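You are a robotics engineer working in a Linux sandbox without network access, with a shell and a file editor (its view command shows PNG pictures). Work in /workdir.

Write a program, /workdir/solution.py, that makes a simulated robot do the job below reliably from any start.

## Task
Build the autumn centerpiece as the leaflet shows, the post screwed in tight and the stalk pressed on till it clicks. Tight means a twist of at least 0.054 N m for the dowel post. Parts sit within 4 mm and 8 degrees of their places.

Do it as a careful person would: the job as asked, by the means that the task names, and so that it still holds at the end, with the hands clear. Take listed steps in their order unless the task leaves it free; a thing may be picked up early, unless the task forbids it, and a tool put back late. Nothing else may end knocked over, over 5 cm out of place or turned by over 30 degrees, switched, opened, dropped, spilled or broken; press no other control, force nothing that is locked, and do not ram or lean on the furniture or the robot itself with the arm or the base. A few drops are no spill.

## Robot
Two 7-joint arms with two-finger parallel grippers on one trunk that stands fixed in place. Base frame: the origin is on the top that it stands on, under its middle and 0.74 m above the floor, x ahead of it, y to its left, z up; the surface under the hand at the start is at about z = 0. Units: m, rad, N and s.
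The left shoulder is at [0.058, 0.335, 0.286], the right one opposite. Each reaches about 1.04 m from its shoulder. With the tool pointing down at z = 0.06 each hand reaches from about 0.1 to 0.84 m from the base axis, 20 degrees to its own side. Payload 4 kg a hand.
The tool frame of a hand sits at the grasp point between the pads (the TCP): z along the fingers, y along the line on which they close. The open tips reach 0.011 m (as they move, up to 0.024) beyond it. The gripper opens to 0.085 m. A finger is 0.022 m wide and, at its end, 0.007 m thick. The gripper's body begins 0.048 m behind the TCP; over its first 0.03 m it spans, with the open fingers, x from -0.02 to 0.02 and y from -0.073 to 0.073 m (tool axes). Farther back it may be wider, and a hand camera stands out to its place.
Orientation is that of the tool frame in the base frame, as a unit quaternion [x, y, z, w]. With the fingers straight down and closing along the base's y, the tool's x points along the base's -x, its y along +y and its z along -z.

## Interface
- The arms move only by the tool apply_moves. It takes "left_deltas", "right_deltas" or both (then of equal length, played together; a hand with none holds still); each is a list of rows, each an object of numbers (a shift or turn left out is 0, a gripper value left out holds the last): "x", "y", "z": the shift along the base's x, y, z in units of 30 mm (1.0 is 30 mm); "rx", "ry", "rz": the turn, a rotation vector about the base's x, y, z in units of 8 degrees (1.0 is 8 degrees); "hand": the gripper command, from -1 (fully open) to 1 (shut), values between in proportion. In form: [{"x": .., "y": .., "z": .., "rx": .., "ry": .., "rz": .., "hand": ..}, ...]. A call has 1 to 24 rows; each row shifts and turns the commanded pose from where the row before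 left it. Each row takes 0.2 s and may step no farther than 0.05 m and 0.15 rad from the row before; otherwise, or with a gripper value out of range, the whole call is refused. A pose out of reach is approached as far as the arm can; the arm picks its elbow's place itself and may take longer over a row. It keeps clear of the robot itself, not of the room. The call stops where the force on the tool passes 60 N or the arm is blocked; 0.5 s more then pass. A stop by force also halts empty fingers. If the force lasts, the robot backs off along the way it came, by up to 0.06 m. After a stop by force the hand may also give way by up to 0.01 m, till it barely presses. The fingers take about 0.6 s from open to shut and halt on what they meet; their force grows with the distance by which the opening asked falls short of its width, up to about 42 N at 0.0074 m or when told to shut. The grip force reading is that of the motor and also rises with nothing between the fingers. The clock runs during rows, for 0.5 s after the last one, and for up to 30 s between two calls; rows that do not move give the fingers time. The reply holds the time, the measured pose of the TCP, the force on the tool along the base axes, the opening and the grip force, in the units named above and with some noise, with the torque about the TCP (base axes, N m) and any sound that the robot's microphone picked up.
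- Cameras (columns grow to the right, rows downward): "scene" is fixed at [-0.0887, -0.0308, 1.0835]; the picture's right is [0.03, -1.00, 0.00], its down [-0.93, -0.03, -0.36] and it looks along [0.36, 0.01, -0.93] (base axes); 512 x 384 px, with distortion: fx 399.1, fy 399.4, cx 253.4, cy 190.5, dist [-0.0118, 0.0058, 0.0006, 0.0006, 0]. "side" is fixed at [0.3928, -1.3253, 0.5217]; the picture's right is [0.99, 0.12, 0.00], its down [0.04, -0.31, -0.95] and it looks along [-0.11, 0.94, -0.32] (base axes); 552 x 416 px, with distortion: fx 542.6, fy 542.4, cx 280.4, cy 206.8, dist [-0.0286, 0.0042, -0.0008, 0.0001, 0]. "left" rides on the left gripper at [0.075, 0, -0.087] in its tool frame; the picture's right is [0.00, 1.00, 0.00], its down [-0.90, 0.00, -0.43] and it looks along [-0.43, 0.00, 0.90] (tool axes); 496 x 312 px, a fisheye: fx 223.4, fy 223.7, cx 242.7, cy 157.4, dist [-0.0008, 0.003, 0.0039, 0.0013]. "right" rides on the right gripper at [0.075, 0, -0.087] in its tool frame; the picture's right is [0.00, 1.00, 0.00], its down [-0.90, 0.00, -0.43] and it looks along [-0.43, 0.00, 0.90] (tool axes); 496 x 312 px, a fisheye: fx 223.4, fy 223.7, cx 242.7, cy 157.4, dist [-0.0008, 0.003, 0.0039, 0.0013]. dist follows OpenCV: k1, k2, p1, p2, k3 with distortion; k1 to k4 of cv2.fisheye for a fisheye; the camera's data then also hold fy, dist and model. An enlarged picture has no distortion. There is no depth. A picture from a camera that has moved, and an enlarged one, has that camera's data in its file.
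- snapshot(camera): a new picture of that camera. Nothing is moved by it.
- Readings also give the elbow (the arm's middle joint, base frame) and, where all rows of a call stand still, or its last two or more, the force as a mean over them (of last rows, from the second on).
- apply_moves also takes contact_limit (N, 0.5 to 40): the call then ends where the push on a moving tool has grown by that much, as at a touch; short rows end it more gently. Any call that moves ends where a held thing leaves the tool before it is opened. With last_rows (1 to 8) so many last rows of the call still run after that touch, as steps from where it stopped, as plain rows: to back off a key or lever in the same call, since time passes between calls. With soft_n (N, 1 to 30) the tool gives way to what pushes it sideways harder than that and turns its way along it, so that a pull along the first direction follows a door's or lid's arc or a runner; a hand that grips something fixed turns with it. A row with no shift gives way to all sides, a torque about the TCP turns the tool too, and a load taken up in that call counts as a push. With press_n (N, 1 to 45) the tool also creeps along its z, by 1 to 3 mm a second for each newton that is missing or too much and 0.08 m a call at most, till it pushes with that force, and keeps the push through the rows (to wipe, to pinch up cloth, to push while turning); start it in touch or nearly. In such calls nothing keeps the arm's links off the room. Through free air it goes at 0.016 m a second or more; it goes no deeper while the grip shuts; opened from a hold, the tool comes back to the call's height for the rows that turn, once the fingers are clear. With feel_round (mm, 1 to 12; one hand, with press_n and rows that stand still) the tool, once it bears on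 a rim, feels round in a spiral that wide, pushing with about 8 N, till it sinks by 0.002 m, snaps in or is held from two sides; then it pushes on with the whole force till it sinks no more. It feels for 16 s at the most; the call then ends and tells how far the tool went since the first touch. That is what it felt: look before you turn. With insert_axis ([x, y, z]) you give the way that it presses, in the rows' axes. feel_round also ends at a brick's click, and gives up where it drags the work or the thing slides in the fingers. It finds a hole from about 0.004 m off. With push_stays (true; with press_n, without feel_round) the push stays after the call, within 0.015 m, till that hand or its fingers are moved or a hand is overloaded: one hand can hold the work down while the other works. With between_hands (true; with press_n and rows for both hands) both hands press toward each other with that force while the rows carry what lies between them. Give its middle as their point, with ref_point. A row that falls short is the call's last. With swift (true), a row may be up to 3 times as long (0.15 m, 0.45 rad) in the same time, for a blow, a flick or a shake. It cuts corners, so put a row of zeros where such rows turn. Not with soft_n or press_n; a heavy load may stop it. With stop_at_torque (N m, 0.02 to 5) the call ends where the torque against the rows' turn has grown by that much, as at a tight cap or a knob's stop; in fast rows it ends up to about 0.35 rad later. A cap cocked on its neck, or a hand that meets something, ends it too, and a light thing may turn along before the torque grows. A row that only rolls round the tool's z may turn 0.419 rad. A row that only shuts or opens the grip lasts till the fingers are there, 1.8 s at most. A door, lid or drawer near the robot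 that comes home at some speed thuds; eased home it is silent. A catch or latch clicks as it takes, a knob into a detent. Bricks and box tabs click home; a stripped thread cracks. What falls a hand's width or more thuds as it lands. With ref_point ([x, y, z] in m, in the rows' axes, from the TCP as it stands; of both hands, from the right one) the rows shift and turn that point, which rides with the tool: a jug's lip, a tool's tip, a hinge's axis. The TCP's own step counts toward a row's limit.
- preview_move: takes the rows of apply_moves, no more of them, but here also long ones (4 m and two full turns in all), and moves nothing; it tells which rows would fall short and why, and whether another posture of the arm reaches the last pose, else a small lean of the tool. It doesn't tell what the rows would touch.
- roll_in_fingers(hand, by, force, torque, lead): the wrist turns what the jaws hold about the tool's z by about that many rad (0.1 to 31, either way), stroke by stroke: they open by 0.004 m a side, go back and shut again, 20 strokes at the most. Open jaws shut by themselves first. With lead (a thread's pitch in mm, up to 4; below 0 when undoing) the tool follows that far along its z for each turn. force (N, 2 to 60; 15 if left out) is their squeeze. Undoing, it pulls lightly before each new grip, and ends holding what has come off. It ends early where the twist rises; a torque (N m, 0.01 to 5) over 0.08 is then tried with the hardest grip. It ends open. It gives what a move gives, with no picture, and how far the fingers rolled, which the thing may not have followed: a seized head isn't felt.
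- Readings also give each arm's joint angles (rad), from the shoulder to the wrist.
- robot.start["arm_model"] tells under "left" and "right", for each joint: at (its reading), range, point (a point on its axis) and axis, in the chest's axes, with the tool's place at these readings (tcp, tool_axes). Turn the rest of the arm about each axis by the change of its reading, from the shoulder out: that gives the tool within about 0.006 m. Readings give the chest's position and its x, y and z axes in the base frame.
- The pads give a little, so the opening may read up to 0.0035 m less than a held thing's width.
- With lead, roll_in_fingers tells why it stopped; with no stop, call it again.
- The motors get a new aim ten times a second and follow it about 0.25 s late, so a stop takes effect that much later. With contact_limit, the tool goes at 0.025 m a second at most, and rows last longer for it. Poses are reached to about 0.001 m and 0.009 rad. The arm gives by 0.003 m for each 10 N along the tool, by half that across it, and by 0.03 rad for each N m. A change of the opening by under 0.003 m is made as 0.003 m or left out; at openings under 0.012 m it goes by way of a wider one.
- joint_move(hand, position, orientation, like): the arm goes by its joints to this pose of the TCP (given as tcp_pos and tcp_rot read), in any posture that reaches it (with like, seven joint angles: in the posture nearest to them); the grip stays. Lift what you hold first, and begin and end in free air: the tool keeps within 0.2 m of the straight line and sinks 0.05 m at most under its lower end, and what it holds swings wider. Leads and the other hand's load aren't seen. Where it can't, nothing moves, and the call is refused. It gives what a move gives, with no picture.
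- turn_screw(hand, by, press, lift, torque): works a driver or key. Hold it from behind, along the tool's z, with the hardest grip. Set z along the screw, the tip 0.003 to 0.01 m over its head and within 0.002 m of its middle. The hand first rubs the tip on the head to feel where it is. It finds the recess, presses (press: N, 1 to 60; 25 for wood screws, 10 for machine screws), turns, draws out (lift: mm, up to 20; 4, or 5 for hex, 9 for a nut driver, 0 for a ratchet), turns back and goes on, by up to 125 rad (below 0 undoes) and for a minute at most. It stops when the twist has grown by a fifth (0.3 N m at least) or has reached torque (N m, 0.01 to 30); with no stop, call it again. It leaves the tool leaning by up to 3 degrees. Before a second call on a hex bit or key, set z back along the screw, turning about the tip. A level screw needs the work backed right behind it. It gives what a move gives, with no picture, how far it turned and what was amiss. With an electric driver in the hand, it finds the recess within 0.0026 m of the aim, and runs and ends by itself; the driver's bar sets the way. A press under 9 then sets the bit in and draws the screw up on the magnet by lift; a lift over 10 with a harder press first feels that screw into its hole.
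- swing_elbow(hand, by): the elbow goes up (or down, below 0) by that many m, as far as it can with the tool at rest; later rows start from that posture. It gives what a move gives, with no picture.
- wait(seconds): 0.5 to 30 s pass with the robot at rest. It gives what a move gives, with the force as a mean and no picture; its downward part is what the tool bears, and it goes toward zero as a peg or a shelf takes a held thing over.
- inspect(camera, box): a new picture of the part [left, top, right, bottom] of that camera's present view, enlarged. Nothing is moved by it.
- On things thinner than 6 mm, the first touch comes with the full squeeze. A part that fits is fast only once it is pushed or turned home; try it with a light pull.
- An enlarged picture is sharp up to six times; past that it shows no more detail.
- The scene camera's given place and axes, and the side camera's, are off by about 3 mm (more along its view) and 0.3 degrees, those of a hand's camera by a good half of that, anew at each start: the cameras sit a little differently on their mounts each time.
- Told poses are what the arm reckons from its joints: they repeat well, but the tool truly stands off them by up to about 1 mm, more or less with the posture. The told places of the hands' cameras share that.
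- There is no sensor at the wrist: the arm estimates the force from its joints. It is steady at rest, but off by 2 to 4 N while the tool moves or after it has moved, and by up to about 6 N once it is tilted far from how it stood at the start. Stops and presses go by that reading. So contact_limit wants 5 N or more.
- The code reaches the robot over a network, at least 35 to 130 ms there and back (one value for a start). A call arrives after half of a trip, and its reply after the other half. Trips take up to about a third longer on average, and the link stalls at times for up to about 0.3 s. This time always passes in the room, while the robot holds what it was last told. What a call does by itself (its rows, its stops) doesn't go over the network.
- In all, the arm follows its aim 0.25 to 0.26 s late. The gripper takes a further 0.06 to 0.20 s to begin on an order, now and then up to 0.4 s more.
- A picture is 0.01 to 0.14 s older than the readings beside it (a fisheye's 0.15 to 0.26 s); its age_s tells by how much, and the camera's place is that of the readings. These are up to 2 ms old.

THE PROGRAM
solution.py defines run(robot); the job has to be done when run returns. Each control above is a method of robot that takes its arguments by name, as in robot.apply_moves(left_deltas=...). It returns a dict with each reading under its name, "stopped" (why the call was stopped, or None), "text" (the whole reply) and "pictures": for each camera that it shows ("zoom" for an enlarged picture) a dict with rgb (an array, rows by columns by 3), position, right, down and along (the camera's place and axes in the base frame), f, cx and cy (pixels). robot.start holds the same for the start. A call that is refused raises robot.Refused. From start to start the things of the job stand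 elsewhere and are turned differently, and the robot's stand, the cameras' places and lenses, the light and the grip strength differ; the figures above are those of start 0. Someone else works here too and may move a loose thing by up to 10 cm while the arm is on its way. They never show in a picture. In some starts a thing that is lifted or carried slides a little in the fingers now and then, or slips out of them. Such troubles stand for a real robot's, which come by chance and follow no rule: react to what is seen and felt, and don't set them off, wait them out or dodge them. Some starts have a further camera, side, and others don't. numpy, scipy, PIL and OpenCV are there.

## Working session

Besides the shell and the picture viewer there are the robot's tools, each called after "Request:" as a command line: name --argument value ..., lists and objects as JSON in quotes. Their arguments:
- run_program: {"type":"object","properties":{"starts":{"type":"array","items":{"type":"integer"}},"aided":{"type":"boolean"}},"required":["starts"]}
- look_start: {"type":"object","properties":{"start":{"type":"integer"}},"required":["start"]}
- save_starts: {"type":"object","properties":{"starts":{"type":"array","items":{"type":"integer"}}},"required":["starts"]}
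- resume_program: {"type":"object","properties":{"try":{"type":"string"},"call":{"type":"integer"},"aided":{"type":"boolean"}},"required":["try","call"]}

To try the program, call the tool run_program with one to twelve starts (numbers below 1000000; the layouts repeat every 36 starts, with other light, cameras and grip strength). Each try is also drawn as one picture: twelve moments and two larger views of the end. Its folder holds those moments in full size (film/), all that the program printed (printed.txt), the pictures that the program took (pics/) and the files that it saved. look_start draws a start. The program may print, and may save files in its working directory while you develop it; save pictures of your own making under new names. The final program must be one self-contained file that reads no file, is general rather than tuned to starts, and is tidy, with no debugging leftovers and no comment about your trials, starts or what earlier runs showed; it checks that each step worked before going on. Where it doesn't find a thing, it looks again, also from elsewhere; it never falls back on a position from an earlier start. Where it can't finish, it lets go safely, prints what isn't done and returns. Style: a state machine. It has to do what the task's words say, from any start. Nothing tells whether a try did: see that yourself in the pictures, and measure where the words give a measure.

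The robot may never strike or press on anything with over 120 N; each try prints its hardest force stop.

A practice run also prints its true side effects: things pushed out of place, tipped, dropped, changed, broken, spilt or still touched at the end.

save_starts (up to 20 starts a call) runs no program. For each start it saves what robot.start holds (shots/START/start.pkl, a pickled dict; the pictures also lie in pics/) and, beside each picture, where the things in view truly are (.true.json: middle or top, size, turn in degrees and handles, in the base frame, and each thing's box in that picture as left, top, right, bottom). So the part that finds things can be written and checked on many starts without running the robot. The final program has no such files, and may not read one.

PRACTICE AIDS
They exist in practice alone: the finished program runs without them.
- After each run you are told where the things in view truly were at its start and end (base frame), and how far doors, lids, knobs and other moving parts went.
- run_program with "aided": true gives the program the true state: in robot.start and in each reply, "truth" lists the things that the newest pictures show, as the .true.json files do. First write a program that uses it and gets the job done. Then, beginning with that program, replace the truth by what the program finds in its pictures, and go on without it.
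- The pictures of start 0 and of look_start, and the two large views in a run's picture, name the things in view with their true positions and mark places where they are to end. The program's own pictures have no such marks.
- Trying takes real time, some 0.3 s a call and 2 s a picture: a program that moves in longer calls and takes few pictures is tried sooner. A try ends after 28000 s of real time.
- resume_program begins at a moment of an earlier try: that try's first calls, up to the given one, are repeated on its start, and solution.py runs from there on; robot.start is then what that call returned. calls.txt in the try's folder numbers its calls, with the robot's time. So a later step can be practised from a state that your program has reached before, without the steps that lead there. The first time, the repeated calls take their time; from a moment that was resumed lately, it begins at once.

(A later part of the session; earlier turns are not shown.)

```bash
cd /workdir && ls && wc -l src/*.py && cat src/g_job.py
```

```text
dev
m.png
m0.png
m1.png
pics
runs
shots
solution.py
src
start0
tt.py
tt.txt
    93 src/a_geo.py
   164 src/b_kit.py
    58 src/c0_colours.py
   318 src/c_vision.py
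   229 src/d1_room.py
   264 src/d2_find.py
   268 src/e_arm.py
   203 src/f_plan.py
   546 src/g_job.py
  2143 total


# ---------------------------------------------------------------- the job

@dataclass
class Step:
    kind: Kind
    hole: str
    foot: float     # the height of its foot when it sits
    guide: Kind     # what it goes into or onto

    @property
    def name(self):
        return f'{self.kind.name} at {self.hole}'

    @property
    def mouth(self):
        """The height of its foot when it begins to enter."""
        return {PLANK: 0.031, POST: 0.159, HOLDER: 0.053}[self.guide]

    def seat(self, room):
        return room.plank @ Pose([HOLES[self.hole][0] * MM, HOLES[self.hole][1] * MM, self.foot])


STEPS = [Step(kind, hole, foot * MM, guide) for kind, hole, foot, guide in (
    (POST, 'post', 21, PLANK), (LARGE_LEAF, 'post', 31, POST), (ORANGE, 'post', 36, POST),
    (SMALL_LEAF, 'post', 78, POST), (LILAC, 'post', 83, POST), (CREAM, 'post', 118, POST), (STALK, 'post', 146, POST),
    (CONE, 'cone left', 14, PLANK), (CONE, 'cone right', 14, PLANK),
    (HOLDER, 'holder left', 21, PLANK), (HOLDER, 'holder right', 21, PLANK),
    (YELLOW, 'dahlia middle', 15, PLANK), (RED, 'dahlia left', 15, PLANK), (PINK, 'dahlia right', 15, PLANK),
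    (CANDLE, 'holder left', 35, HOLDER), (CANDLE, 'holder right', 35, HOLDER))]
TRIES = 10                       # troubles that one step may run into
NUDGES = np.array([(0, 0), (0, 0), (0, 0), (1.5, 0), (-1.5, 0), (0, 1.5), (0, -1.5), (3, 0), (-3, 0)]) * MM


class PlankMoved(Trouble):
    """What a part is to enter wasn't seen at its place."""


class Builder:
    """The state machine. Each state is a method that does its part and returns the next state."""

    def __init__(self, robot):
        self.robot, self.room = robot, Room()
        self.left, self.right = Arm(robot, 'left'), Arm(robot, 'right')
        self.left.other, self.right.other = self.right, self.left
        self.arm = self.right
        self.todo, self.random = list(STEPS), np.random.default_rng(0)
        self.trouble, self.troubles = None, 0      # the last one, and how many there were in this step
        self.part = None             # the loose part that is next
        self.steady = False          # whether a second close look found it unmoved
        self.last_seen = None        # the point from which it went missing
        self.views = []              # close pictures of it, later of where it is to go
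        self.rim_offset = 0.0        # how much higher than it is the hand's camera sees that place
        self.pick = self.place = None
        self.stopover = None         # where it is to be set down first, if anywhere

    def run(self):
        state = self.calibrate
        while state is not None and self.troubles < 2 * TRIES:
            try:
                state = state()
            except (Trouble, self.robot.Refused) as trouble:
                print(f'{state.__name__}: {trouble}')
                self.trouble, self.troubles = trouble, self.troubles + 1
                state = self.recover
        for step in self.todo:
            print(f'not done: {step.name}')

    @property
    def step(self):
        return self.todo[0]

    @property
    def seat(self):
        return self.stopover or self.step.seat(self.room)

    # ------------------------------------------------------------ states that find things

    def calibrate(self):
        for arm in (self.left, self.right):
            arm.calibrate()
        return self.survey

    def survey(self):
        """Finds the trays, the plank, the leaflet and the parts from high above."""
        room, shots = self.room, {self.left: [], self.right: []}
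        for arm, y in ((self.right, -0.33), (self.left, 0.03), (self.left, 0.24), (self.right, -0.12)):
            shots[arm] += self.look_down(arm, y)
        for arm, beyond, covered in ((self.left, 0.09, 0.34), (self.right, -0.17, 0.38)):
            y = find_tray(arm.side, shots[self.left] + shots[self.right]).pose.p[1] + beyond
            if abs(y) > covered:
                shots[arm] += self.look_down(arm, y)
        pictures = shots[self.left] + shots[self.right]
        for arm in shots:
            arm.cast = colour_cast(find_tray(arm.side, pictures).pose, shots[arm])
            for picture in shots[arm]:
                picture.recast(arm.cast)
        trays, plank = {arm.side: find_tray(arm.side, pictures) for arm in shots}, find_plank(pictures)
        if plank.score < SEEN or min(found.score for found in trays.values()) < SEEN - 0.15:
            raise Trouble('the plank or a tray was not found')
        room.trays, room.plank = {side: found.pose for side, found in trays.items()}, plank.pose
        room.leaflet = find_leaflet(room, pictures)
        take_stock(self.missing(), pictures, room)
        self.park(self.left)
        return self.choose

    def resurvey(self):
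        """Finds the plank anew when a hole or the post wasn't where it should be."""
        room, arm = self.room, self.arm
        pictures = [picture for by in (-0.12, 0.04) for picture in self.look_down(arm, room.plank.p[1] + by * arm.sign)]
        found = find_plank(pictures)
        if found.score > SEEN:
            reversed_ = found.pose.axes[:, 0] @ room.plank.axes[:, 0] < 0
            room.move_plank(found.pose @ Pose([0, 0, 0], spin(np.pi * reversed_ * UP)))
        return self.carry

    def choose(self):
        """Picks the part for the next step; of two alike, the one on the side of its hole."""
        if not self.todo:
            return self.finish
        self.stopover = None
        candidates = [part for part in self.room.loose if part.kind is self.step.kind]
        if not candidates:
            return self.search
        if self.part not in candidates:
            sides = [step.seat(self.room).p[1] for step in self.todo if step.kind is self.step.kind]
            self.part = max(candidates, key=lambda part: (sides[0] - np.mean(sides)) * part.middle[1])
        return self.locate

    def search(self):
        """Looks for a missing part from one place after another."""
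        start = self.seat.p if self.last_seen is None else self.last_seen
        points = [np.array([x, y, 0.02]) for x in (0.1, 0.3, 0.5) for y in np.arange(-0.65, 0.5, 0.22)]
        for point in sorted([np.r_[start[:2], 0.02]] + points, key=lambda point: np.linalg.norm((point - start)[:2])):
            viewpoint = self.viewpoint(point, 0.36, np.roll([0, 15, 30], -self.troubles) * DEG)
            if viewpoint is not None:
                self.arm.travel(viewpoint, self.room, OPEN)
                self.keep_track(self.arm.look(point, 0.25))
                if any(part.kind is self.step.kind for part in self.room.loose):
                    return self.choose
        self.room.mirages.clear()
        raise Trouble(f'the {self.step.kind.name} is nowhere to be seen')

    def locate(self):
        """Takes the part's exact pose from two close looks."""
        room, part, kind = self.room, self.part, self.part.kind
        point = part.pose.out(kind.bulk)
        self.views = self.look_twice(part)
        fits = sightings(kind, self.views, room, 2, stereo=True) + [best_fit(kind, [part.pose], self.views, room)]
        fits = [found for found in fits if np.linalg.norm(found.pose.out(kind.bulk) - point) < 0.04
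                and found.score > SEEN and self.borne_out(kind, found)]
        if fits:
            part.pose = max(fits, key=likelihood).pose
            self.steady = self.troubles > 0 and np.linalg.norm(part.pose.out(kind.bulk) - point) < 0.002
        else:
            room.loose.remove(part)
            room.mirages.append(part)
            self.last_seen = point
        take_stock(self.missing(), self.views, room)
        self.keep_track(self.arm.look(point, 0.2))
        if part not in room.loose:
            raise Trouble(f'the {kind.name} is not where it was')
        return self.plan

    def plan(self):
        """Chooses an arm and a grip that bring the part to its seat, or else to where a better grip is to be had."""
        room, part, seat = self.room, self.part, self.seat
        arms, good = (self.arm, self.arm.other), grips_of(part.kind)
        for arm in arms:
            if self.adopt(arm, plans(arm, room, part, seat, pick_options(arm, room, part, good)), 12):
                return self.grasp
        picks = {arm: list(pick_options(arm, room, part, grips_of(part.kind, awkward=True))) for arm in arms}
        for limit in (18, np.inf):
            for arm in arms:
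                direct = [ways for ways in picks[arm] if ways[0].grip.width == part.kind.width]
                if self.adopt(arm, plans(arm, room, part, seat, direct), limit):
                    return self.grasp
            for arm in arms:
                for stopover in stopovers(arm, room, part):
                    ways = [way for way in plans(arm, room, part, stopover, picks[arm][:12]) if way.cost < 2 * limit]
                    rested = Part(part.kind, stopover)
                    onward = (plans(hand, room, rested, seat, pick_options(hand, room, rested, good)) for hand in arms)
                    if ways and (limit == np.inf or any(more and more[0].cost < 12 for more in onward)):
                        if self.adopt(arm, ways, np.inf):
                            self.stopover = stopover
                            return self.grasp
        raise Trouble(f'no grip on the {part.kind.name} was found')

    # ------------------------------------------------------------ states that move parts

    def grasp(self):
        arm, part, kind, pick = self.arm, self.part, self.part.kind, self.pick.pose
        away = unit(UP - pick.axes[:, 1] * pick.axes[2, 1])
        height = max(prism[-1] for prism in part_prisms(part)) - pick.out(hand_balls(OPEN)[:, :3])[:, 2].min()
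        arm.travel(pick.shifted(max(height + 0.015, 0.03) * away), self.room, self.pick.opening)
        view, blockers = arm.look(part.middle, kind.size + 0.012), self.room.blockers(kind, part.pose.out(kind.bulk))
        if self.room.in_view(part, view) > 0.4 and not self.steady:
            now = fit_part(kind, part.pose, freedom((3, 3, 0.7)), [view], blockers=blockers)
            if now.score < SEEN - 0.1 or np.linalg.norm(now.pose.p - part.pose.p) > 0.004:
                raise Trouble(f'the {kind.name} has moved')
            motions = 0.25 * resting_freedom(kind, part.pose)
            pose = fit_part(kind, part.pose, motions, self.views + [view], blockers=blockers).pose
            pick, part.pose = pick.shifted(pose.out(kind.grip_at * UP) - part.pose.out(kind.grip_at * UP)), pose
        arm.go(pick.shifted(0.014 * away), contact_limit=TOUCH)
        arm.go(pick.shifted(pick.p + 0.014 * away - arm.pose.p), contact_limit=TOUCH)
        arm.set_fingers(0)
        if not self.holds_it():
            arm.set_fingers(self.pick.opening)
            raise Trouble(f'the fingers missed the {kind.name}')
        inside = arm.pose.inverse() @ part.pose
        arm.load = Part(kind, inside.shifted([0, -inside.out(kind.grip_at * UP)[1], 0]))
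        self.room.loose.remove(part)
        if kind in (POST, STALK) and self.at_seat(part) and self.stopover is None:
            return self.lower if kind is POST else self.press
        arm.go(arm.aim.raised(0.035), 0.01)
        self.see_load()
        return self.carry

    def carry(self):
        """Brings the part over its place and, on the way, takes two looks at what it is to enter."""
        arm, room = self.arm, self.room
        self.choose_place()
        if self.stopover is not None:
            arm.travel(arm.clear_of(room, self.place.pose.raised(0.02)), room)
            self.see_load()
            return self.set_down
        self.views = []
        for side in (1, -1):
            for peek in peeks(arm, room, self.entry().raised(0.02), self.mouth(), side)[:9:2]:
                if arm.reaches(room, peek):
                    arm.travel(peek, room)
                    self.views.append(arm.look(self.mouth(), 0.07))
                    break
        self.see_guide(4)
        self.see_load()
        self.choose_place()
        arm.travel(arm.clear_of(room, self.entry().raised(0.014), 0.003), room)
        arm.go(self.entry().raised(0.014), contact_limit=TOUCH)
        return self.insert

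    def insert(self):
        """Feels for the hole; where the part lands on the rim it looks again and tries a little to one side."""
        arm, step = self.arm, self.step
        arm.clicks = 0
        self.views.append(self.see_load())
        self.see_guide(1.5)
        for attempt, (along, across) in enumerate(NUDGES):
            entry = self.entry()
            sideways = unit(entry.axes[:, 1] * [1, 1, 0])
            entry = arm.dock(entry.shifted(across * sideways + along * np.cross(UP, sideways)), 0.004, arm.load.pose.p)
            self.push(entry.raised(-0.009), 0.0015, TOUCH if step.kind.peg and attempt < 2 else PUSH)
            depth = step.mouth - arm.held().pose.p[2]
            if depth > 0.005:
                return self.press if step.kind is STALK else self.lower
            self.views.append(self.see_load(standing=step.guide is not POST and depth > -0.006))
            self.see_guide(1.5)
            arm.go(arm.aim.raised(0.008))
        raise Trouble(f'the {step.kind.name} does not go in')

    def lower(self):
        """Guides the part down till it sits."""
        arm, step = self.arm, self.step
        level = step.foot + self.place.drop
        for gap, pace in ((0.004, 0.005), (-0.004 if step.kind.enters else 0.0, 0.002)):
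            down = level + gap - arm.held().pose.p[2]
            if down < -0.001 and self.push(arm.aim.raised(down), pace, PUSH):
                break
        if arm.held().pose.p[2] - level > 0.0055:
            raise Trouble(f'the {step.kind.name} sticks on its way down')
        if step.kind is not POST:
            return self.release
        return self.screw if arm.pose.axis[2] < -np.cos(3 * DEG) else self.leave

    def screw(self):
        """Turns the post in till the twist holds twice in a row."""
        arm, stops = self.arm, 0
        for _ in range(8):
            by, force, torque = (2, 25, 0.08) if stops else (20, 15, 0.07)
            reply = arm.call('roll_in_fingers', hand=arm.side, by=by, force=force, torque=torque, lead=1.0)
            stops = stops + 1 if 'twist' in (reply['stopped'] or '') else 0
            if stops == 2:
                return self.release
        raise Trouble('the post does not get tight')

    def press(self):
        """Presses the stalk on till it clicks."""
        arm = self.arm
        for force in (22, 30, 38):
            if not arm.clicks:
                self.push(arm.aim.raised(self.step.foot - 0.012 - arm.held().pose.p[2]), 0.002, force)
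        if not arm.clicks:
            raise Trouble('the stalk does not click')
        return self.release

    def release(self):
        """The post and the stalk were checked by their twist and click; the others get a look."""
        self.let_go(Part(self.step.kind, self.seat))
        return self.done if self.step.kind in (POST, STALK) else self.check

    def check(self):
        """Looks whether the part sits where it should; in doubt, twice more from better places."""
        room, kind = self.room, self.step.kind
        part = Part(kind, self.seat)
        room.loose.append(part)
        self.part = part
        found = self.see_seated(part, [self.arm.look(part.middle, kind.size + 0.015)], 1)
        if not sits(found, part):
            views = self.look_twice(part)
            fits = [self.see_seated(part, views, doubt) for doubt in (1, 4)]
            found = fits[int(fits[1].support > fits[0].support + 0.1)]
        if not sits(found, part):
            raise Trouble(f'the {kind.name} does not sit')
        room.loose.remove(part)
        return self.done

    def done(self):
        self.room.built.append(Part(self.step.kind, self.seat))
        self.todo.pop(0)
        self.troubles, self.last_seen = 0, None
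        return self.choose

    def set_down(self):
        """Stands or lays the part on its stopover."""
        self.choose_place()
        self.push(self.place.pose.raised(-0.006 if self.place.drop == 0 else 0.0), 0.004, TOUCH)
        return self.leave

    def leave(self):
        """Lets go of the part where it rests, to take it anew."""
        self.part = self.arm.held()
        self.let_go(self.part)
        self.room.loose.append(self.part)
        return self.choose if self.troubles <= TRIES else self.finish

    def recover(self):
        """Gets the hand clear after a trouble, and takes up the step again or gives up."""
        arm, room = self.arm, self.room
        arm.call('wait', seconds=1.0)
        lost = arm.load is not None and not self.holds_it()
        if lost:
            self.last_seen, arm.load = arm.held().middle, None
        arm.slide(arm.clear_of(room, arm.pose), 0.015)
        if room.plank is None:
            return self.survey if self.troubles <= TRIES else None
        for hand in (arm, arm.other):
            if hand.tangled():
                hand.unwind(self.parking(hand).raised(0.09))
        if self.troubles > TRIES:
            self.stopover = arm.load and self.resting_place()
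            return self.finish if arm.load is None else self.carry
        if lost and self.stopover is None and np.linalg.norm((self.last_seen - self.seat.p)[:2]) < 0.01:
            if self.step.kind not in (POST, STALK):
                return self.check
            room.loose.append(Part(self.step.kind, self.seat.raised(0.003)))
        if arm.load is None:
            return self.choose
        return self.resurvey if isinstance(self.trouble, PlankMoved) else self.carry

    def finish(self):
        for arm in (self.arm, self.arm.other):
            self.park(arm)

    # ------------------------------------------------------------ what the states share

    def missing(self):
        """The kinds still to be built that are neither known to lie somewhere nor in the hand."""
        kinds = [step.kind for step in self.todo]
        for part in self.room.loose + [self.arm.load] * (self.arm.load is not None):
            if part.kind in kinds:
                kinds.remove(part.kind)
        return kinds

    def keep_track(self, picture):
        """Forgets loose parts that are gone from where the picture shows their places, and looks for missing ones."""
        room = self.room
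        for part in list(room.loose):
            if room.in_view(part, picture) > 0.9 and fill_of(part, [picture]) < 0.15:
                if fit_resting(part.kind, part.pose, freedom((2, 2, 2)), [picture], room).support < 0.8:
                    room.loose.remove(part)
        take_stock(self.missing(), [picture], room)

    def borne_out(self, kind, found):
        """Whether each of the close pictures shows the part, by its colour or by its edges."""
        fill = min(fill_of(Part(kind, found.pose), [view]) for view in self.views)
        return found.weakest + 0.6 * fill > SEEN - 0.05 and (fill > 0.3 or found.weakest > 0.85)

    def look_down(self, arm, y):
        axes = tool_axes(arm.sign * 90 * DEG, -9 * DEG)
        x = 0.31 - 0.03 * (self.troubles % 3)
        arm.travel(Pose([x, y, 0.47] - axes @ arm.mount.p, axes), self.room)
        return arm.look_wide()

    def look_twice(self, part):
        """Two close pictures of a part from a stride apart."""
        point, views = part.pose.out(part.kind.bulk), []
        leans = np.array([30, 15, 42, 0]) * DEG
        viewpoint = (self.viewpoint(point, 0.18 + part.kind.size, leans, STRIDE, part)
                     or self.viewpoint(point, 0.28 + part.kind.size, leans, STRIDE, part))
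        if viewpoint is None:
            raise Trouble(f'there is no place from which to look at the {part.kind.name}')
        for side in (1, -1):
            self.arm.travel(viewpoint.shifted(side * STRIDE * viewpoint.axes[:, 1]), self.room, OPEN)
            views.append(self.arm.look(point, part.kind.size + 0.018))
        return views

    def parking(self, arm):
        """Out on the arm's own side, high above the table."""
        return Pose([0.33, self.room.trays[arm.side].p[1] + 0.15 * arm.sign, 0.27], tool_axes(arm.sign * 90 * DEG))

    def park(self, arm):
        if np.linalg.norm(arm.pose.p - self.parking(arm).p) > 0.01:
            arm.travel(self.parking(arm), self.room)

    def use(self, arm):
        if arm is not self.arm:
            self.park(self.arm)
            self.arm = arm

    def viewpoint(self, point, distance, leans, stride=0.0, subject=None):
        """A pose from which to look at a point, for the arm on that side if it can."""
        on_left = point[1] > np.mean([tray.p[1] for tray in self.room.trays.values()])
        for arm in (self.left, self.right) if on_left else (self.right, self.left):
            for pose in viewpoints(arm, self.room, point, distance, leans, stride, subject):
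                self.use(arm)
                first, second = (pose.shifted(side * stride * pose.axes[:, 1]) for side in (1, -1))
                if arm.reaches(self.room, first, second):
                    return pose
        return None

    def adopt(self, arm, ways, limit):
        """Takes the best plan within a cost that the arm can follow; after troubles it varies its choice."""
        ways = sorted((way for way in ways if way.cost < limit),
                      key=lambda way: way.cost + max(self.troubles - 1, 0) * self.random.random())
        for way in ways[:3] + ways[3::4][:8]:
            self.use(arm)
            if arm.reaches(self.room, way.pick.pose) and arm.reaches(self.room, way.pick.pose, way.place.pose):
                self.pick, self.place = way.pick, way.place
                return True
        return False

    def places_for(self, seat):
        """The ways to hold the hand at a seat, for the way that the part now lies in it."""
        grip = replace(self.pick.grip, pose=self.arm.load.pose.inverse())
        return place_options(self.arm, self.room, self.arm.load.kind, grip, seat)

    def choose_place(self):
        arm, former = self.arm, self.place.pose
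        options = self.places_for(self.seat)
        options.sort(key=lambda option: option.cost + 3 * np.linalg.norm(rotvec(option.pose.axes @ former.axes.T)))
        for option in options[:3] + options[3::5][:6]:
            if arm.reaches(self.room, option.pose):
                self.place = option
                return
        self.stopover = self.resting_place()
        raise Trouble(f'the {arm.load.kind.name} cannot be brought to its place in this grip')

    def resting_place(self):
        poses = [pose for pose in stopovers(self.arm, self.room, self.arm.held(), anyhow=True) if self.places_for(pose)]
        if not poses:
            raise Trouble(f'there is no place to set the {self.arm.load.kind.name} down')
        return poses[0] if self.stopover is None else poses[self.random.integers(len(poses))]

    def mouth(self):
        return np.r_[self.seat.p[:2], self.step.mouth]

    def entry(self):
        """The tool's pose at which the held part stands upright with its foot at the mouth."""
        load = self.arm.load.pose
        axes = leaning(self.place.pose.axes @ load.axis).T @ self.place.pose.axes
        return Pose(self.mouth() - axes @ load.p, axes)

    def at_seat(self, part):
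        off = self.seat.into(part.pose.p)
        return np.hypot(*off[:2]) < 0.004 and off[2] < 0.009 and part.pose.axis[2] > np.cos(8 * DEG)

    def holds_it(self):
        return abs(self.arm.width - self.pick.grip.width) < 0.0065

    def push(self, target, step, force):
        """Moves the held part toward a target. Returns whether it met that force on the way."""
        reply = self.arm.slide(target, step, contact_limit=force)
        if not self.holds_it() or 'left the tool' in (reply['stopped'] or ''):
            raise Trouble(f'the {self.arm.load.kind.name} has slipped')
        return bool(reply['stopped'])

    def see_load(self, standing=False):
        """Looks how the part lies in the fingers; it may be known to stand on its hole's rim. Returns the picture."""
        arm, kind = self.arm, self.arm.load.kind
        view = arm.look(arm.held().middle, kind.size + 0.02)
        guess, pivot = view.tool @ arm.load.pose, view.tool.out([0, 0, fingertip(arm.width) - kind.grip_depth])

        def refit(rise, level, upright, turn):
            motions = np.c_[freedom((level, 0.5, upright), axes=spin(yaw_of(view.tool.axes) * UP)),
                            freedom(turn=(turn, turn, turn * kind.flat), axes=guess.axes)]
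            return fit_part(kind, guess.raised(rise), motions, [view], pivot, effort=1.5)
        if standing:
            best = refit(self.step.mouth + self.rim_offset - guess.p[2], 0.8, 0.3, 4)
        else:
            fits = [(refit(*sizes), handicap) for *sizes, handicap in (
                (0, 0.8, 0.8, 1.5, 0), (-0.003, 0.8, 1.5, 1.5, 0.03), (0, 3, 3, 6, 0.1), (0, 8, 8, 15, 0.18))]
            best = max(fits, key=lambda pair: pair[0].score - pair[1])[0]
        if best.support < 0.5:
            raise Trouble(f'the {kind.name} is not seen in the fingers')
        arm.load.pose = view.tool.inverse() @ best.pose
        return view

    def see_guide(self, doubt):
        """Finds what the part is to enter in the close pictures, and moves the plank's pose along with it."""
        room, kind, mouth = self.room, self.step.guide, self.mouth()
        guides = [part for part in room.built + room.boards() if part.kind is kind]
        guide = min(guides, key=lambda part: np.linalg.norm(part.middle - mouth))
        motions = freedom((doubt, doubt, 0.8), (0, 0, 0.25 * doubt * kind.flat))
        views = self.views[:2] + self.views[2:][-1:]
        found = fit_part(kind, guide.pose, motions, views, mouth, self.blockers(guide), 1.5)
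        if found.support < 0.5:
            raise PlankMoved(f'the {kind.name} is not where it was')
        self.rim_offset = found.pose.p[2] - guide.pose.p[2]
        room.move_plank(found.pose @ guide.pose.inverse() @ room.plank)

    def blockers(self, subject):
        return [part for part in self.room.built + [Part(PLANK, self.room.plank)] if part.kind is not subject.kind]

    def see_seated(self, part, views, doubt):
        motions = doubt * freedom((1.2, 1.2, 2), (1.5, 1.5, 2 * part.kind.flat))
        return fit_part(part.kind, part.pose, motions, views, blockers=self.blockers(part))

    def let_go(self, part):
        """Opens and lifts the fingers straight off the part."""
        arm = self.arm
        arm.set_fingers(max(self.place.opening, min(arm.width + 0.008, OPEN)))
        arm.load = None
        lowest = arm.pose.out(hand_balls(OPEN)[:, :3])[:, 2].min()
        top = max([prism[-1] for prism in part_prisms(part)] + [self.step.mouth * (self.stopover is None)])
        arm.go(arm.aim.raised(max(top + 0.015 - lowest, 0.03)), 0.015)


def sits(found, part):
    """Whether a fit shows a part on its seat."""
    off = found.pose.out(part.kind.bulk) - part.pose.out(part.kind.bulk)
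    turn = np.linalg.norm(rotvec(found.pose.axes @ part.pose.axes.T))
    return found.score > SEEN and np.linalg.norm(off[:2]) < 0.005 and abs(off[2]) < 0.004 and turn < 7 * DEG


def run(robot):
    Builder(robot).run()
```

```bash
cd /workdir && cat src/a_geo.py src/b_kit.py src/e_arm.py
```

```text
"""Builds the autumn centerpiece of the leaflet with a two-armed robot.

Lengths are metres in the base frame; tables of dimensions are written in millimetres.
"""
from dataclasses import dataclass, field, replace
from functools import cached_property, lru_cache

import cv2
import numpy as np
from scipy import ndimage
from scipy.optimize import linear_sum_assignment
from scipy.spatial.transform import Rotation

MM = 0.001
DEG = np.pi / 180
UP = np.array([0.0, 0.0, 1.0])


# ---------------------------------------------------------------- geometry

def unit(v):
    v = np.asarray(v, float)
    return v / np.maximum(np.linalg.norm(v, axis=-1, keepdims=True), 1e-12)


def wrap(angle):
    return (angle + np.pi) % (2 * np.pi) - np.pi


def spin(rotation_vector):
    return Rotation.from_rotvec(rotation_vector).as_matrix()


def rotvec(matrix):
    return Rotation.from_matrix(matrix).as_rotvec()


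def heading(angle):
    return np.stack([np.cos(angle), np.sin(angle), np.zeros_like(angle)], -1)


def leaning(axis):
    """The smallest turn that takes the vertical to this axis."""
    side = np.cross(UP, axis)
    if np.linalg.norm(side) < 1e-9:
        side = np.array([1.0, 0.0, 0.0])
    return spin(unit(side) * np.arccos(np.clip(axis[2], -1, 1)))


def tool_axes(yaw, tilt=0.0):
    """Fingers down. A tilt above 0 swings them toward the azimuth yaw, which lowers the camera."""
    return spin(np.multiply.outer(yaw, UP)) @ spin([0, -tilt, 0]) @ np.diag([-1.0, 1.0, -1.0])


def yaw_of(axes):
    return np.arctan2(-axes[..., 0, 1], axes[..., 1, 1])


class Pose:
    """A place and three axes (as columns)."""

    def __init__(self, p, axes=np.eye(3)):
        self.p, self.axes = np.array(p, float), np.array(axes, float)

    @property
    def axis(self):
        return self.axes[:, 2]

    def out(self, local):
        return self.p + np.asarray(local) @ self.axes.T

    def into(self, point):
        return (np.asarray(point) - self.p) @ self.axes

    def __matmul__(self, other):
        return Pose(self.out(other.p), self.axes @ other.axes)

    def inverse(self):
        return Pose(-self.p @ self.axes, self.axes.T)

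    def shifted(self, by):
        return Pose(self.p + by, self.axes)

    def raised(self, by):
        return self.shifted(by * UP)

    def toward(self, other, share):
        turn = spin(share * rotvec(other.axes @ self.axes.T))
        return Pose(self.p + share * (other.p - self.p), turn @ self.axes)


class Trouble(Exception):
    """A step did not work."""


# ---------------------------------------------------------------- the kit

@dataclass(eq=False)
class Kind:
    """A sort of thing. Its frame has the origin at its foot and z along its axis."""
    name: str
    colours: tuple               # none where it looks like the table
    profile: np.ndarray          # (height, radius, raggedness) from foot to top
    rims: np.ndarray             # of its holes: (x, y, z, radius)
    outline: np.ndarray = None   # (x, y) round a flat thing, counterclockwise
    width: float = 0.0           # between the pads
    grip_at: float = 0.0         # height of the grip
    grip_depth: float = 0.0      # of that point behind the fingertips
    tilts: tuple = ()            # of the hand against the axis, best first
    enters: float = 0.0          # how deep it sits in its hole
    rests: tuple = ()            # the leans of its axis at which it may come to rest
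    peg: float = 0.0             # the length of a peg of another colour at its foot

    @property
    def flat(self):
        return self.outline is not None

    @property
    def height(self):
        return self.profile[-1, 0]

    @property
    def radius(self):
        return self.profile[:, 1].max()

    @property
    def size(self):
        """The radius of a ball round it."""
        return np.hypot(self.profile[:, 0] - self.height / 2, self.profile[:, 1]).max()

    @cached_property
    def bulk(self):
        """The middle of its volume."""
        heights = np.linspace(0, self.height, 50)
        return np.average(heights, weights=self.radius_at(heights) ** 2) * UP

    @cached_property
    def body(self):
        """Points spread through its volume."""
        random = np.random.default_rng(0)
        if self.flat:
            return np.c_[self.outline * random.uniform(0.4, 0.85, (len(self.outline), 1)),
                         np.full(len(self.outline), self.height)]
        points = random.uniform([-self.radius, -self.radius, 0], [self.radius, self.radius, self.height], (600, 3))
        return points[np.hypot(points[:, 0], points[:, 1]) < 0.85 * self.radius_at(points[:, 2])]

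    @cached_property
    def skin(self):
        """The points of its surface that it may rest on."""
        if self.flat:
            return np.vstack([np.c_[self.outline, np.zeros(len(self.outline))], [0, 0, 0]])
        return np.vstack([z * UP + r * heading(np.arange(16) * np.pi / 8) for z, r, _ in self.profile])

    def radius_at(self, heights):
        return np.interp(heights, self.profile[:, 0], self.profile[:, 1], left=0, right=0)

    def depth_under(self, lean):
        """How far it reaches below the middle of its volume when its axis leans so."""
        z, r, _ = self.profile.T
        return ((self.bulk[2] - z) * np.cos(lean) + r * np.sin(lean)).max()


def make_kind(name, colours, profile, rims=(), outline=None, grip=(0, 0, 0), tilts=(), enters=0, rests=(0, 90), peg=0):
    profile = np.array([(*row, 0.2)[:3] for row in profile]) * MM
    return Kind(name, tuple(colours.split()), profile, np.reshape(rims, (-1, 4)) * MM,
                None if outline is None else np.array(outline) * MM, *np.array(grip) * MM,
                tuple(np.multiply(tilts, DEG)), enters * MM, tuple(np.multiply(rests, DEG)), peg * MM)


def pumpkin(name, colours, radius, height, tilts):
    shape = [(0, 0.42), (0.02, 0.58), (0.08, 0.74), (0.18, 0.88), (0.33, 0.97), (0.5, 1.0)]
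    shape += [(1 - z, r) for z, r in shape[-2::-1]]
    return make_kind(name, colours, [(z * height, r * radius * 0.98, 0.022 * radius) for z, r in shape],
                     [(0, 0, z, r) for z, r in ((0, 6.5), (1, 5.5), (height - 1, 5.5), (height, 6.5))],
                     grip=(2 * radius, height / 2, 8), tilts=tilts, rests=(0, 28, 75))


def leaf(name, colour, length, width):
    share = np.linspace(0, 1, 57)[:-1]
    lobes = np.sin(np.pi * share) ** 0.78 * (0.845 + 0.155 * abs(np.sin(7 * np.pi * share)))
    edge = np.c_[(length + 1.6) * (0.5 - share), (width + 1.6) / 2 * lobes]
    return make_kind(name, colour, [(0, length / 2), (5, length / 2)], [(0, 0, 0, 5.35), (0, 0, 5, 5.35)],
                     np.vstack([edge, -edge]), (width, 2.5, 4), (-24, -22, 34, 38, 44), rests=(0,))


def dahlia(colour):
    profile = [(0, 2.4), (0.6, 3), (38, 3), (42, 5, 1), (44.5, 14.5, 2), (47, 18, 2), (53.5, 15.8, 1.5),
               (57.7, 10.8, 1.2), (60.3, 4.5, 1.2), (62, 0.5, 1.2)]
    return make_kind(f'{colour} dahlia', colour, profile, grip=(41, 50, 8), tilts=ANY_TILT, enters=16,
                     rests=(0, 70, 180), peg=38)


def board(name, colour, length, width, height, corner, rims=()):
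    angles = np.linspace(0, np.pi / 2, 6)
    quarter = np.c_[length / 2 - corner + corner * np.cos(angles), width / 2 - corner + corner * np.sin(angles)]
    half = np.vstack([quarter, quarter[::-1] * [-1, 1]])
    return make_kind(name, colour, [(0, length / 2, 0.5), (height, length / 2, 0.5)], rims, np.vstack([half, -half]),
                     (width, 0, 0))


ANY_TILT = (20, 30, 10, 40, 0, 46, -15, -30, -40, -46, 55, -55, -65, 65, -75, -90)
POST = make_kind('post', '', [(0, 2.4), (0.6, 3), (10, 3), (10.01, 5), (137, 5, 0.35), (138, 4.2)],
                 grip=(10, 124, 14), tilts=(0,), enters=10, peg=10)
LARGE_LEAF, SMALL_LEAF = leaf('large leaf', 'green', 92, 48), leaf('small leaf', 'coral', 78, 40)
ORANGE = pumpkin('orange pumpkin', 'orange', 29, 42, (-24, 32, 38, -20, 44))
LILAC = pumpkin('lilac pumpkin', 'lilac', 24, 35, (20, 30, 10, 40, 0, -10, -20, -30, 46, -40))
CREAM = pumpkin('cream pumpkin', 'cream paper', 19, 28, ANY_TILT)
STALK = make_kind('stalk', 'olive', [(0, 10.3), (21, 7), (30.5, 7.5)], [(0, 0, 0, 6)],
                  grip=(15, 15, 8), tilts=(-75, -60, -90, -45, -30, 30, 45, 60, 75, 90, 10, -105), enters=11,
                  rests=(0, 97, 180))
CONE = make_kind('cone', 'scales', [(0, 3.4), (0.6, 4), (17, 4), (17.01, 6, 1), (20, 11, 1), (24, 17, 1),
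                                    (31, 20.3, 1), (41, 20.3, 1), (48, 18, 1), (55, 14.7, 1), (64, 8.3, 1),
                                    (68, 3.5, 1), (69, 1, 1)],
                 grip=(42.5, 32, 8), tilts=(30, 20, 40, 46, 55, 65, 10, 0) + ANY_TILT[6:], enters=17, rests=(0, 85),
                 peg=17)
HOLDER = make_kind('holder', 'brass glare', [(0, 11.4), (0.6, 12), (10, 12), (10.01, 17), (14, 17), (14.01, 14.5),
                                             (28, 14.5), (32, 17)], [(0, 0, 32, 12.3), (0, 0, 31, 11.3)],
                   grip=(34, 24, 8), tilts=ANY_TILT, enters=10, rests=(0, 90, 180))
RED, YELLOW, PINK = dahlia('red'), dahlia('yellow'), dahlia('pink')
CANDLE = make_kind('candle', 'orange', [(0, 9.8), (0.7, 10.5), (98, 10.5), (108, 4), (108.01, 0.6), (116, 0.6)],
                   grip=(21, 78, 10), tilts=ANY_TILT, enters=18)

# The plank's y points to its back. Each hole: x, y, radius at the mouth.
HOLES = {'post': (0, 15, 4.25), 'cone left': (-72, 32, 5.3), 'cone right': (72, 32, 5.3),
         'holder left': (-127.5, 0, 13.3), 'holder right': (127.5, 0, 13.3),
         'dahlia left': (-60, -40, 4.3), 'dahlia middle': (0, -46.5, 4.3), 'dahlia right': (60, -40, 4.3)}
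PLANK = board('plank', 'walnut', 320, 130, 31, 22,
              [(0, 15, 31, 7.5)] + [(x, y, 31 - d, r - d) for x, y, r in HOLES.values() for d in (0, 1)])
TRAY = board('tray', 'pale', 280, 220, 9, 12)
LEAFLET = board('leaflet', 'paper cream', 420, 297, 0.5, 1)
POST_BLOCK, CANDLE_BLOCK, PEG_BLOCK = (board('block', 'pale', side, side, height, 1)
                                       for side, height in ((28, 22), (36, 19), (26, 17)))


@dataclass(eq=False)
class Part:
    kind: Kind
    pose: Pose

    @property
    def middle(self):
        return self.pose.out([0, 0, self.kind.height / 2])

    def covers(self, eye, points):
        """Whether it stands between the eye and these points."""
        kind, ends = self.kind, self.pose.into(points)
        sight = unit(self.pose.into(eye) - ends)
        if kind.flat:
            crossing = ends + sight * (kind.height - ends[:, 2:]) / np.maximum(sight[:, 2:], 1e-3)
            xs, ys = kind.outline[:len(kind.outline) // 2 + 1][::-1].T
            within = abs(crossing[:, 1]) < np.interp(crossing[:, 0], xs, ys, left=0, right=0)
            return within & (ends[:, 2] < kind.height - 0.0005)
        nearest = ((kind.height / 2 * UP - ends) * sight).sum(1, keepdims=True)
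        steps = np.maximum(nearest + np.linspace(-kind.size, kind.size, 40), 0.001)
        line = ends[:, None] + steps[..., None] * sight[:, None]
        radii = kind.radius_at(line[..., 2])
        return ((radii > 0) & (np.hypot(line[..., 0], line[..., 1]) < 1.06 * radii)).any(1)


# ---------------------------------------------------------------- the arms

OPEN = 0.085
TOUCH, PUSH = 8, 13      # N: what ends a move that should be free, and one that seats a part
UPPER_ARM, FOREARM, WRIST = 0.4208, 0.3144, 0.3095


def camera_pose(data):
    axes = np.array([data['right'], data['down'], data['along']]).T
    return Pose(data['position'], Rotation.from_matrix(axes).as_matrix())


def rows_between(start, poses):
    rows = []
    for pose in poses:
        step = np.r_[(pose.p - start.p) / 0.03, rotvec(pose.axes @ start.axes.T) / (8 * DEG)]
        rows.append(dict(zip(('x', 'y', 'z', 'rx', 'ry', 'rz'), map(float, step))))
        start = pose
    return rows


def straight(start, end, step=0.045):
    count = max(np.linalg.norm(end.p - start.p) / step,
                np.linalg.norm(rotvec(end.axes @ start.axes.T)) / 0.14, 1)
    count = int(np.ceil(count))
    return [start.toward(end, (i + 1) / count) for i in range(count)]


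class Posture:
    """An arm with its elbow up, at one pose or many.

    Its values: the wrist's azimuth, elevation and distance from the shoulder, and the wrist's roll, bend and twist.
    """

    def __init__(self, arm, values):
        self.arm, self.values = arm, values
        self.azimuth, self.elevation, self.distance, self.roll, self.bend, self.twist = values.T

    @classmethod
    def of(cls, arm, places, axes):
        x, y, z = (places - WRIST * axes[..., 2] - arm.shoulder).T
        wrist = [np.arctan2(y, x), np.arctan2(z, np.hypot(x, y)), np.sqrt(x * x + y * y + z * z)]
        hand = cls(arm, np.array(2 * wrist).T).forearm().swapaxes(-1, -2) @ axes
        turn = np.arctan2(hand[..., 2, 1], -hand[..., 2, 0])
        return cls(arm, np.array(wrist + [np.arctan2(hand[..., 1, 2], hand[..., 0, 2]),
                                          np.arccos(np.clip(hand[..., 2, 2], -1, 1)), wrap(np.pi + arm.sign * turn)]).T)

    def angle_of(self, link, other):
        """Between a link of the arm and the line from the shoulder to the wrist."""
        return np.arccos(np.clip((link ** 2 + self.distance ** 2 - other ** 2) / (2 * link * self.distance), -1, 1))

    def forearm(self):
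        pitch = np.pi / 2 - self.elevation + self.angle_of(FOREARM, UPPER_ARM)
        return Rotation.from_euler('ZY', np.array([self.azimuth, pitch]).T).as_matrix()

    def point(self, distance, elevation):
        direction = heading(self.azimuth).T * np.cos(elevation) + np.multiply.outer(UP, np.sin(elevation))
        return self.arm.shoulder + (distance * direction).T

    def elbow(self):
        return self.point(UPPER_ARM, self.elevation + self.angle_of(UPPER_ARM, FOREARM))

    def tool(self):
        hand = np.array([self.roll, self.bend, self.arm.sign * (self.twist - np.pi)]).T
        axes = self.forearm() @ Rotation.from_euler('ZYZ', hand).as_matrix()
        return self.point(self.distance, self.elevation) + WRIST * axes[..., 2], axes

    def joints(self):
        upper, lower = self.angle_of(UPPER_ARM, FOREARM), self.angle_of(FOREARM, UPPER_ARM)
        return np.array([-self.arm.sign * self.azimuth, np.pi / 2 - self.elevation - upper, 0.0, upper + lower,
                         self.arm.sign * self.roll, self.bend, self.twist])

    def margin(self, room):
        """How far it is from the nearest limit of a joint and from the shelf; 1 is at ease."""
        outermost = np.maximum(self.elbow()[..., 1], self.point(self.distance, self.elevation)[..., 1])
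        return np.min([(self.distance - 0.262) / 0.04, (0.715 - self.distance) / 0.04,
                       (self.distance * np.cos(self.elevation) - 0.1) / 0.05, (2.6 - abs(self.azimuth)) / 0.2,
                       (2.4 - abs(self.roll)) / 0.4, (1.98 - self.bend) / 0.15, (self.bend - 0.25) / 0.2,
                       (2.87 - abs(self.twist)) / 0.25, (room.shelf_y - 0.04 - outermost) / 0.04], axis=0)

    def strain(self, room):
        """A cost that grows toward those limits, and is infinite beyond them."""
        margin = self.margin(room)
        return np.where(margin > 0, np.exp(-2 * np.maximum(margin, 0)), np.inf)


class Arm:
    """One arm: its readings, the pose last asked of it, and what it holds."""

    def __init__(self, robot, side):
        self.robot, self.side = robot, side
        self.sign = 1 if side == 'left' else -1
        self.shoulder = np.array([0.059, 0.335 * self.sign, 0.286])
        self.other = None
        self.load = None             # the held part, with its pose in the tool frame
        self.cast = 0.0              # of its camera's colours
        self.clicks = 0
        self.read(robot.start)
        self.aim = self.pose
        self.lens = robot.start['pictures'][side]
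        self.mount = self.pose.inverse() @ camera_pose(self.lens)

    def read(self, reply):
        def reading(name):
            return np.array(reply[f'{self.side}_{name}'], float)
        self.pose = Pose(reading('tcp_pos'), Rotation.from_quat(reading('tcp_rot')).as_matrix())
        self.joints, self.elbow, self.force = reading('joint angles'), reading('elbow'), reading('wrist_force')
        self.width = float(reading('grip_width'))

    def call(self, control, **arguments):
        """Runs a control. After a stop, or a control that moves by itself, the aim is where the tool is."""
        reply = getattr(self.robot, control)(**arguments)
        self.read(reply)
        self.other.read(reply)
        self.clicks += any(line.startswith('heard') and ('snap' in line or 'click' in line)
                           for line in reply['text'].splitlines())
        if reply['stopped'] or control != 'apply_moves':
            self.aim = self.pose
        return reply

    def play(self, poses, opening=None, **options):
        """Runs through the poses, one a row. Returns the last reply."""
        rows = rows_between(self.aim, poses)
        if opening is not None:
            rows[0]['hand'] = float(np.clip(1 - 2 * opening / OPEN, -1, 1))
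        for first in range(0, len(rows), 24):
            self.aim = poses[min(first + 24, len(poses)) - 1]
            reply = self.call('apply_moves', **{f'{self.side}_deltas': rows[first:first + 24]}, **options)
            if reply['stopped']:
                break
        return reply

    def slide(self, target, step=0.045, **options):
        return self.play(straight(self.aim, target, step) + [target], **options)

    def set_fingers(self, opening):
        row = {'hand': float(np.clip(1 - 2 * opening / OPEN, -1, 1))}
        return self.call('apply_moves', **{f'{self.side}_deltas': [row]})

    def picture(self, box, focus):
        data = self.robot.inspect(camera=self.side, box=[int(edge) for edge in box])['pictures']['zoom']
        tool = Pose(self.pose.p, camera_pose(data).axes @ self.mount.axes.T)
        return Picture(data, tool @ self.mount, tool, self.width, focus, self.load and self.held(), self.cast)

    def pixels(self, points):
        """Where points of the tool frame show in the fisheye picture."""
        seen = self.mount.into(points)
        angle = np.arctan2(np.linalg.norm(seen[..., :2], axis=-1, keepdims=True), seen[..., 2:])
        return [self.lens['cx'], self.lens['cy']] + self.lens['f'] * angle * unit(seen[..., :2])

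    def would_see(self, pose, points):
        """Whether the camera sees the points past the fingers and their load, with the tool at a pose."""
        points, eye = pose.into(points), self.mount.p
        pixels = self.pixels(points)
        within = ((pixels > 15) & (pixels < np.array(self.lens['rgb'].shape[1::-1]) - 15)).all(-1)
        return within & ~behind_fingers(eye, points, self.width) & ~self.load.covers(eye, points)

    def look(self, point, reach):
        """An enlarged picture of what lies within reach of a point."""
        point_in_hand = self.pose.into(point)
        half = np.clip(self.lens['f'] * np.arctan(reach / np.linalg.norm(point_in_hand - self.mount.p)), 42, 150)
        middle = np.clip(self.pixels(point_in_hand), half, np.array(self.lens['rgb'].shape[1::-1]) - half)
        return self.picture(np.r_[middle - half, middle + half], point)

    def look_wide(self):
        """Two enlarged pictures of the table beyond the fingers."""
        camera = self.pose @ self.mount
        sight = camera.axes @ [0, -0.3, 1]
        focus = camera.p + sight * (0.03 - camera.p[2]) / sight[2]
        x, y = self.lens['cx'], self.lens['cy']
        return [self.picture([left, y - 147, left + 170, y + 23], focus) for left in (x - 155, x - 15)]

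    def calibrate(self):
        """Finds where the camera truly sits from where it sees the finger pads."""
        pictures = []
        for opening in (0.03, 0.06):
            self.set_fingers(opening)
            pictures.append(self.look(self.pose.out([0, 0, 0.003]), opening / 2 + 0.016))
        found = fit(lambda now, picture: pad_edges(picture.tool.shifted(now.p), picture.opening), (), Pose([0, 0, 0]),
                    self.pose.p, freedom((1.8, 1.3, 2.2), axes=self.pose.axes), pictures, effort=3)
        if found.support > 0.6:
            self.mount = self.mount.shifted(-found.pose.p @ self.pose.axes)
        self.set_fingers(OPEN)

    def held(self):
        """The held part as it stands in the room."""
        return Part(self.load.kind, self.pose @ self.load.pose)

    def balls(self):
        hand = hand_balls(min(max(self.width, 0), OPEN))
        return hand if self.load is None else np.vstack([hand, part_balls(self.load)])

    def posture(self, places, axes):
        return Posture.of(self, places, axes)

    def route(self, start, end, room):
        """Straight up, across by the arm's joints and above everything, and straight down."""
        first, last = (self.posture(pose.p, pose.axes).values for pose in
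                       (self.clear_of(room, start), self.clear_of(room, end)))
        if start is self.aim:
            first[5] = self.joints[6] + wrap(first[5] - self.joints[6])
        count = int(np.linalg.norm((last - first) / [0.07, 0.09, 0.035, 0.1, 0.1, 0.12])) + 2
        places, axes = Posture(self, np.linspace(first, last, count)).tool()
        needed = places[:, 2] + room.rise(self.balls(), places, axes, 0.022)
        needed = ndimage.maximum_filter1d(needed, 5, mode='nearest')
        hill = np.minimum(np.maximum.accumulate(needed), np.maximum.accumulate(needed[::-1])[::-1])
        places[:, 2] = np.maximum(places[:, 2], hill)
        across = [Pose(*pair) for pair in zip(places, axes)]
        stops = [start, across[0], *across, across[-1], end, end]
        return [pose for pair in zip(stops, stops[1:]) for pose in straight(*pair)]

    def reaches(self, room, *ends):
        """Whether the arm can go from where it is to these poses, one after the other."""
        poses = [pose for pair in zip((self.aim, *ends), ends) for pose in self.route(*pair, room)]
        posture = self.posture(np.array([pose.p for pose in poses]), np.array([pose.axes for pose in poses]))
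        margin = posture.margin(room)
        if margin.min() < min(-0.3, margin[0] - 0.1):
            return False
        picks = sorted(set(np.linspace(len(poses) - 1, 0, 24).round().astype(int)))
        rows = rows_between(self.aim, [poses[i] for i in picks])
        try:
            return 'fall short' not in self.robot.preview_move(**{f'{self.side}_deltas': rows})['text']
        except self.robot.Refused:
            return False

    def travel(self, end, room, opening=None):
        """Follows a route in short legs, and keeps the elbow up between them."""
        if np.linalg.norm(self.aim.p - self.pose.p) > 0.003:
            self.aim = self.pose
        poses = self.route(self.aim, end, room)
        for leg in np.array_split(poses, (len(poses) + 13) // 14):
            if np.linalg.norm(self.elbow - self.posture(self.pose.p, self.pose.axes).elbow()) > 0.055:
                self.call('swing_elbow', hand=self.side, by=0.2)
            self.expect_at(leg[-1], self.play([*leg, leg[-1]], opening))

    def tangled(self):
        """Whether the arm has got far from the posture that its routes count on."""
        return abs(self.joints - self.posture(self.pose.p, self.pose.axes).joints()).max() > 1.3

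    def unwind(self, pose):
        """Goes to a high pose by the joints, out of whatever posture the arm has got into."""
        self.slide(self.pose.raised(max(pose.p[2] - self.pose.p[2], 0)))
        self.call('joint_move', hand=self.side, position=pose.p.tolist(),
                  orientation=Rotation.from_matrix(pose.axes).as_quat().tolist(),
                  like=self.posture(pose.p, pose.axes).joints().tolist())

    def go(self, end, step=0.02, **options):
        """A straight move that must get there."""
        self.expect_at(end, self.slide(end, step, **options))

    def dock(self, target, gap, tip=(0, 0, 0)):
        """Comes to a gap above the target. Returns the aim that makes up for the arm's miss at a point of the tool."""
        self.go(target.raised(gap), contact_limit=TOUCH)
        return target.shifted(target.raised(gap).out(tip) - self.pose.out(tip))

    def clear_of(self, room, pose, margin=0.015):
        """The pose, raised as far as needed for the hand and its load to be above everything."""
        return pose.raised(max(room.rise(self.balls(), pose.p[None], pose.axes[None], margin)[0], 0))

    def expect_at(self, pose, reply):
        if reply['stopped']:
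            raise Trouble(f"the {self.side} arm was stopped on its way: {reply['stopped']}")
        off = np.linalg.norm(self.pose.p - pose.p) + 0.1 * np.linalg.norm(rotvec(self.pose.axes @ pose.axes.T))
        if off > 0.008:
            self.aim = self.pose
            raise Trouble(f'the {self.side} arm fell short by {off:.3f} m')
```

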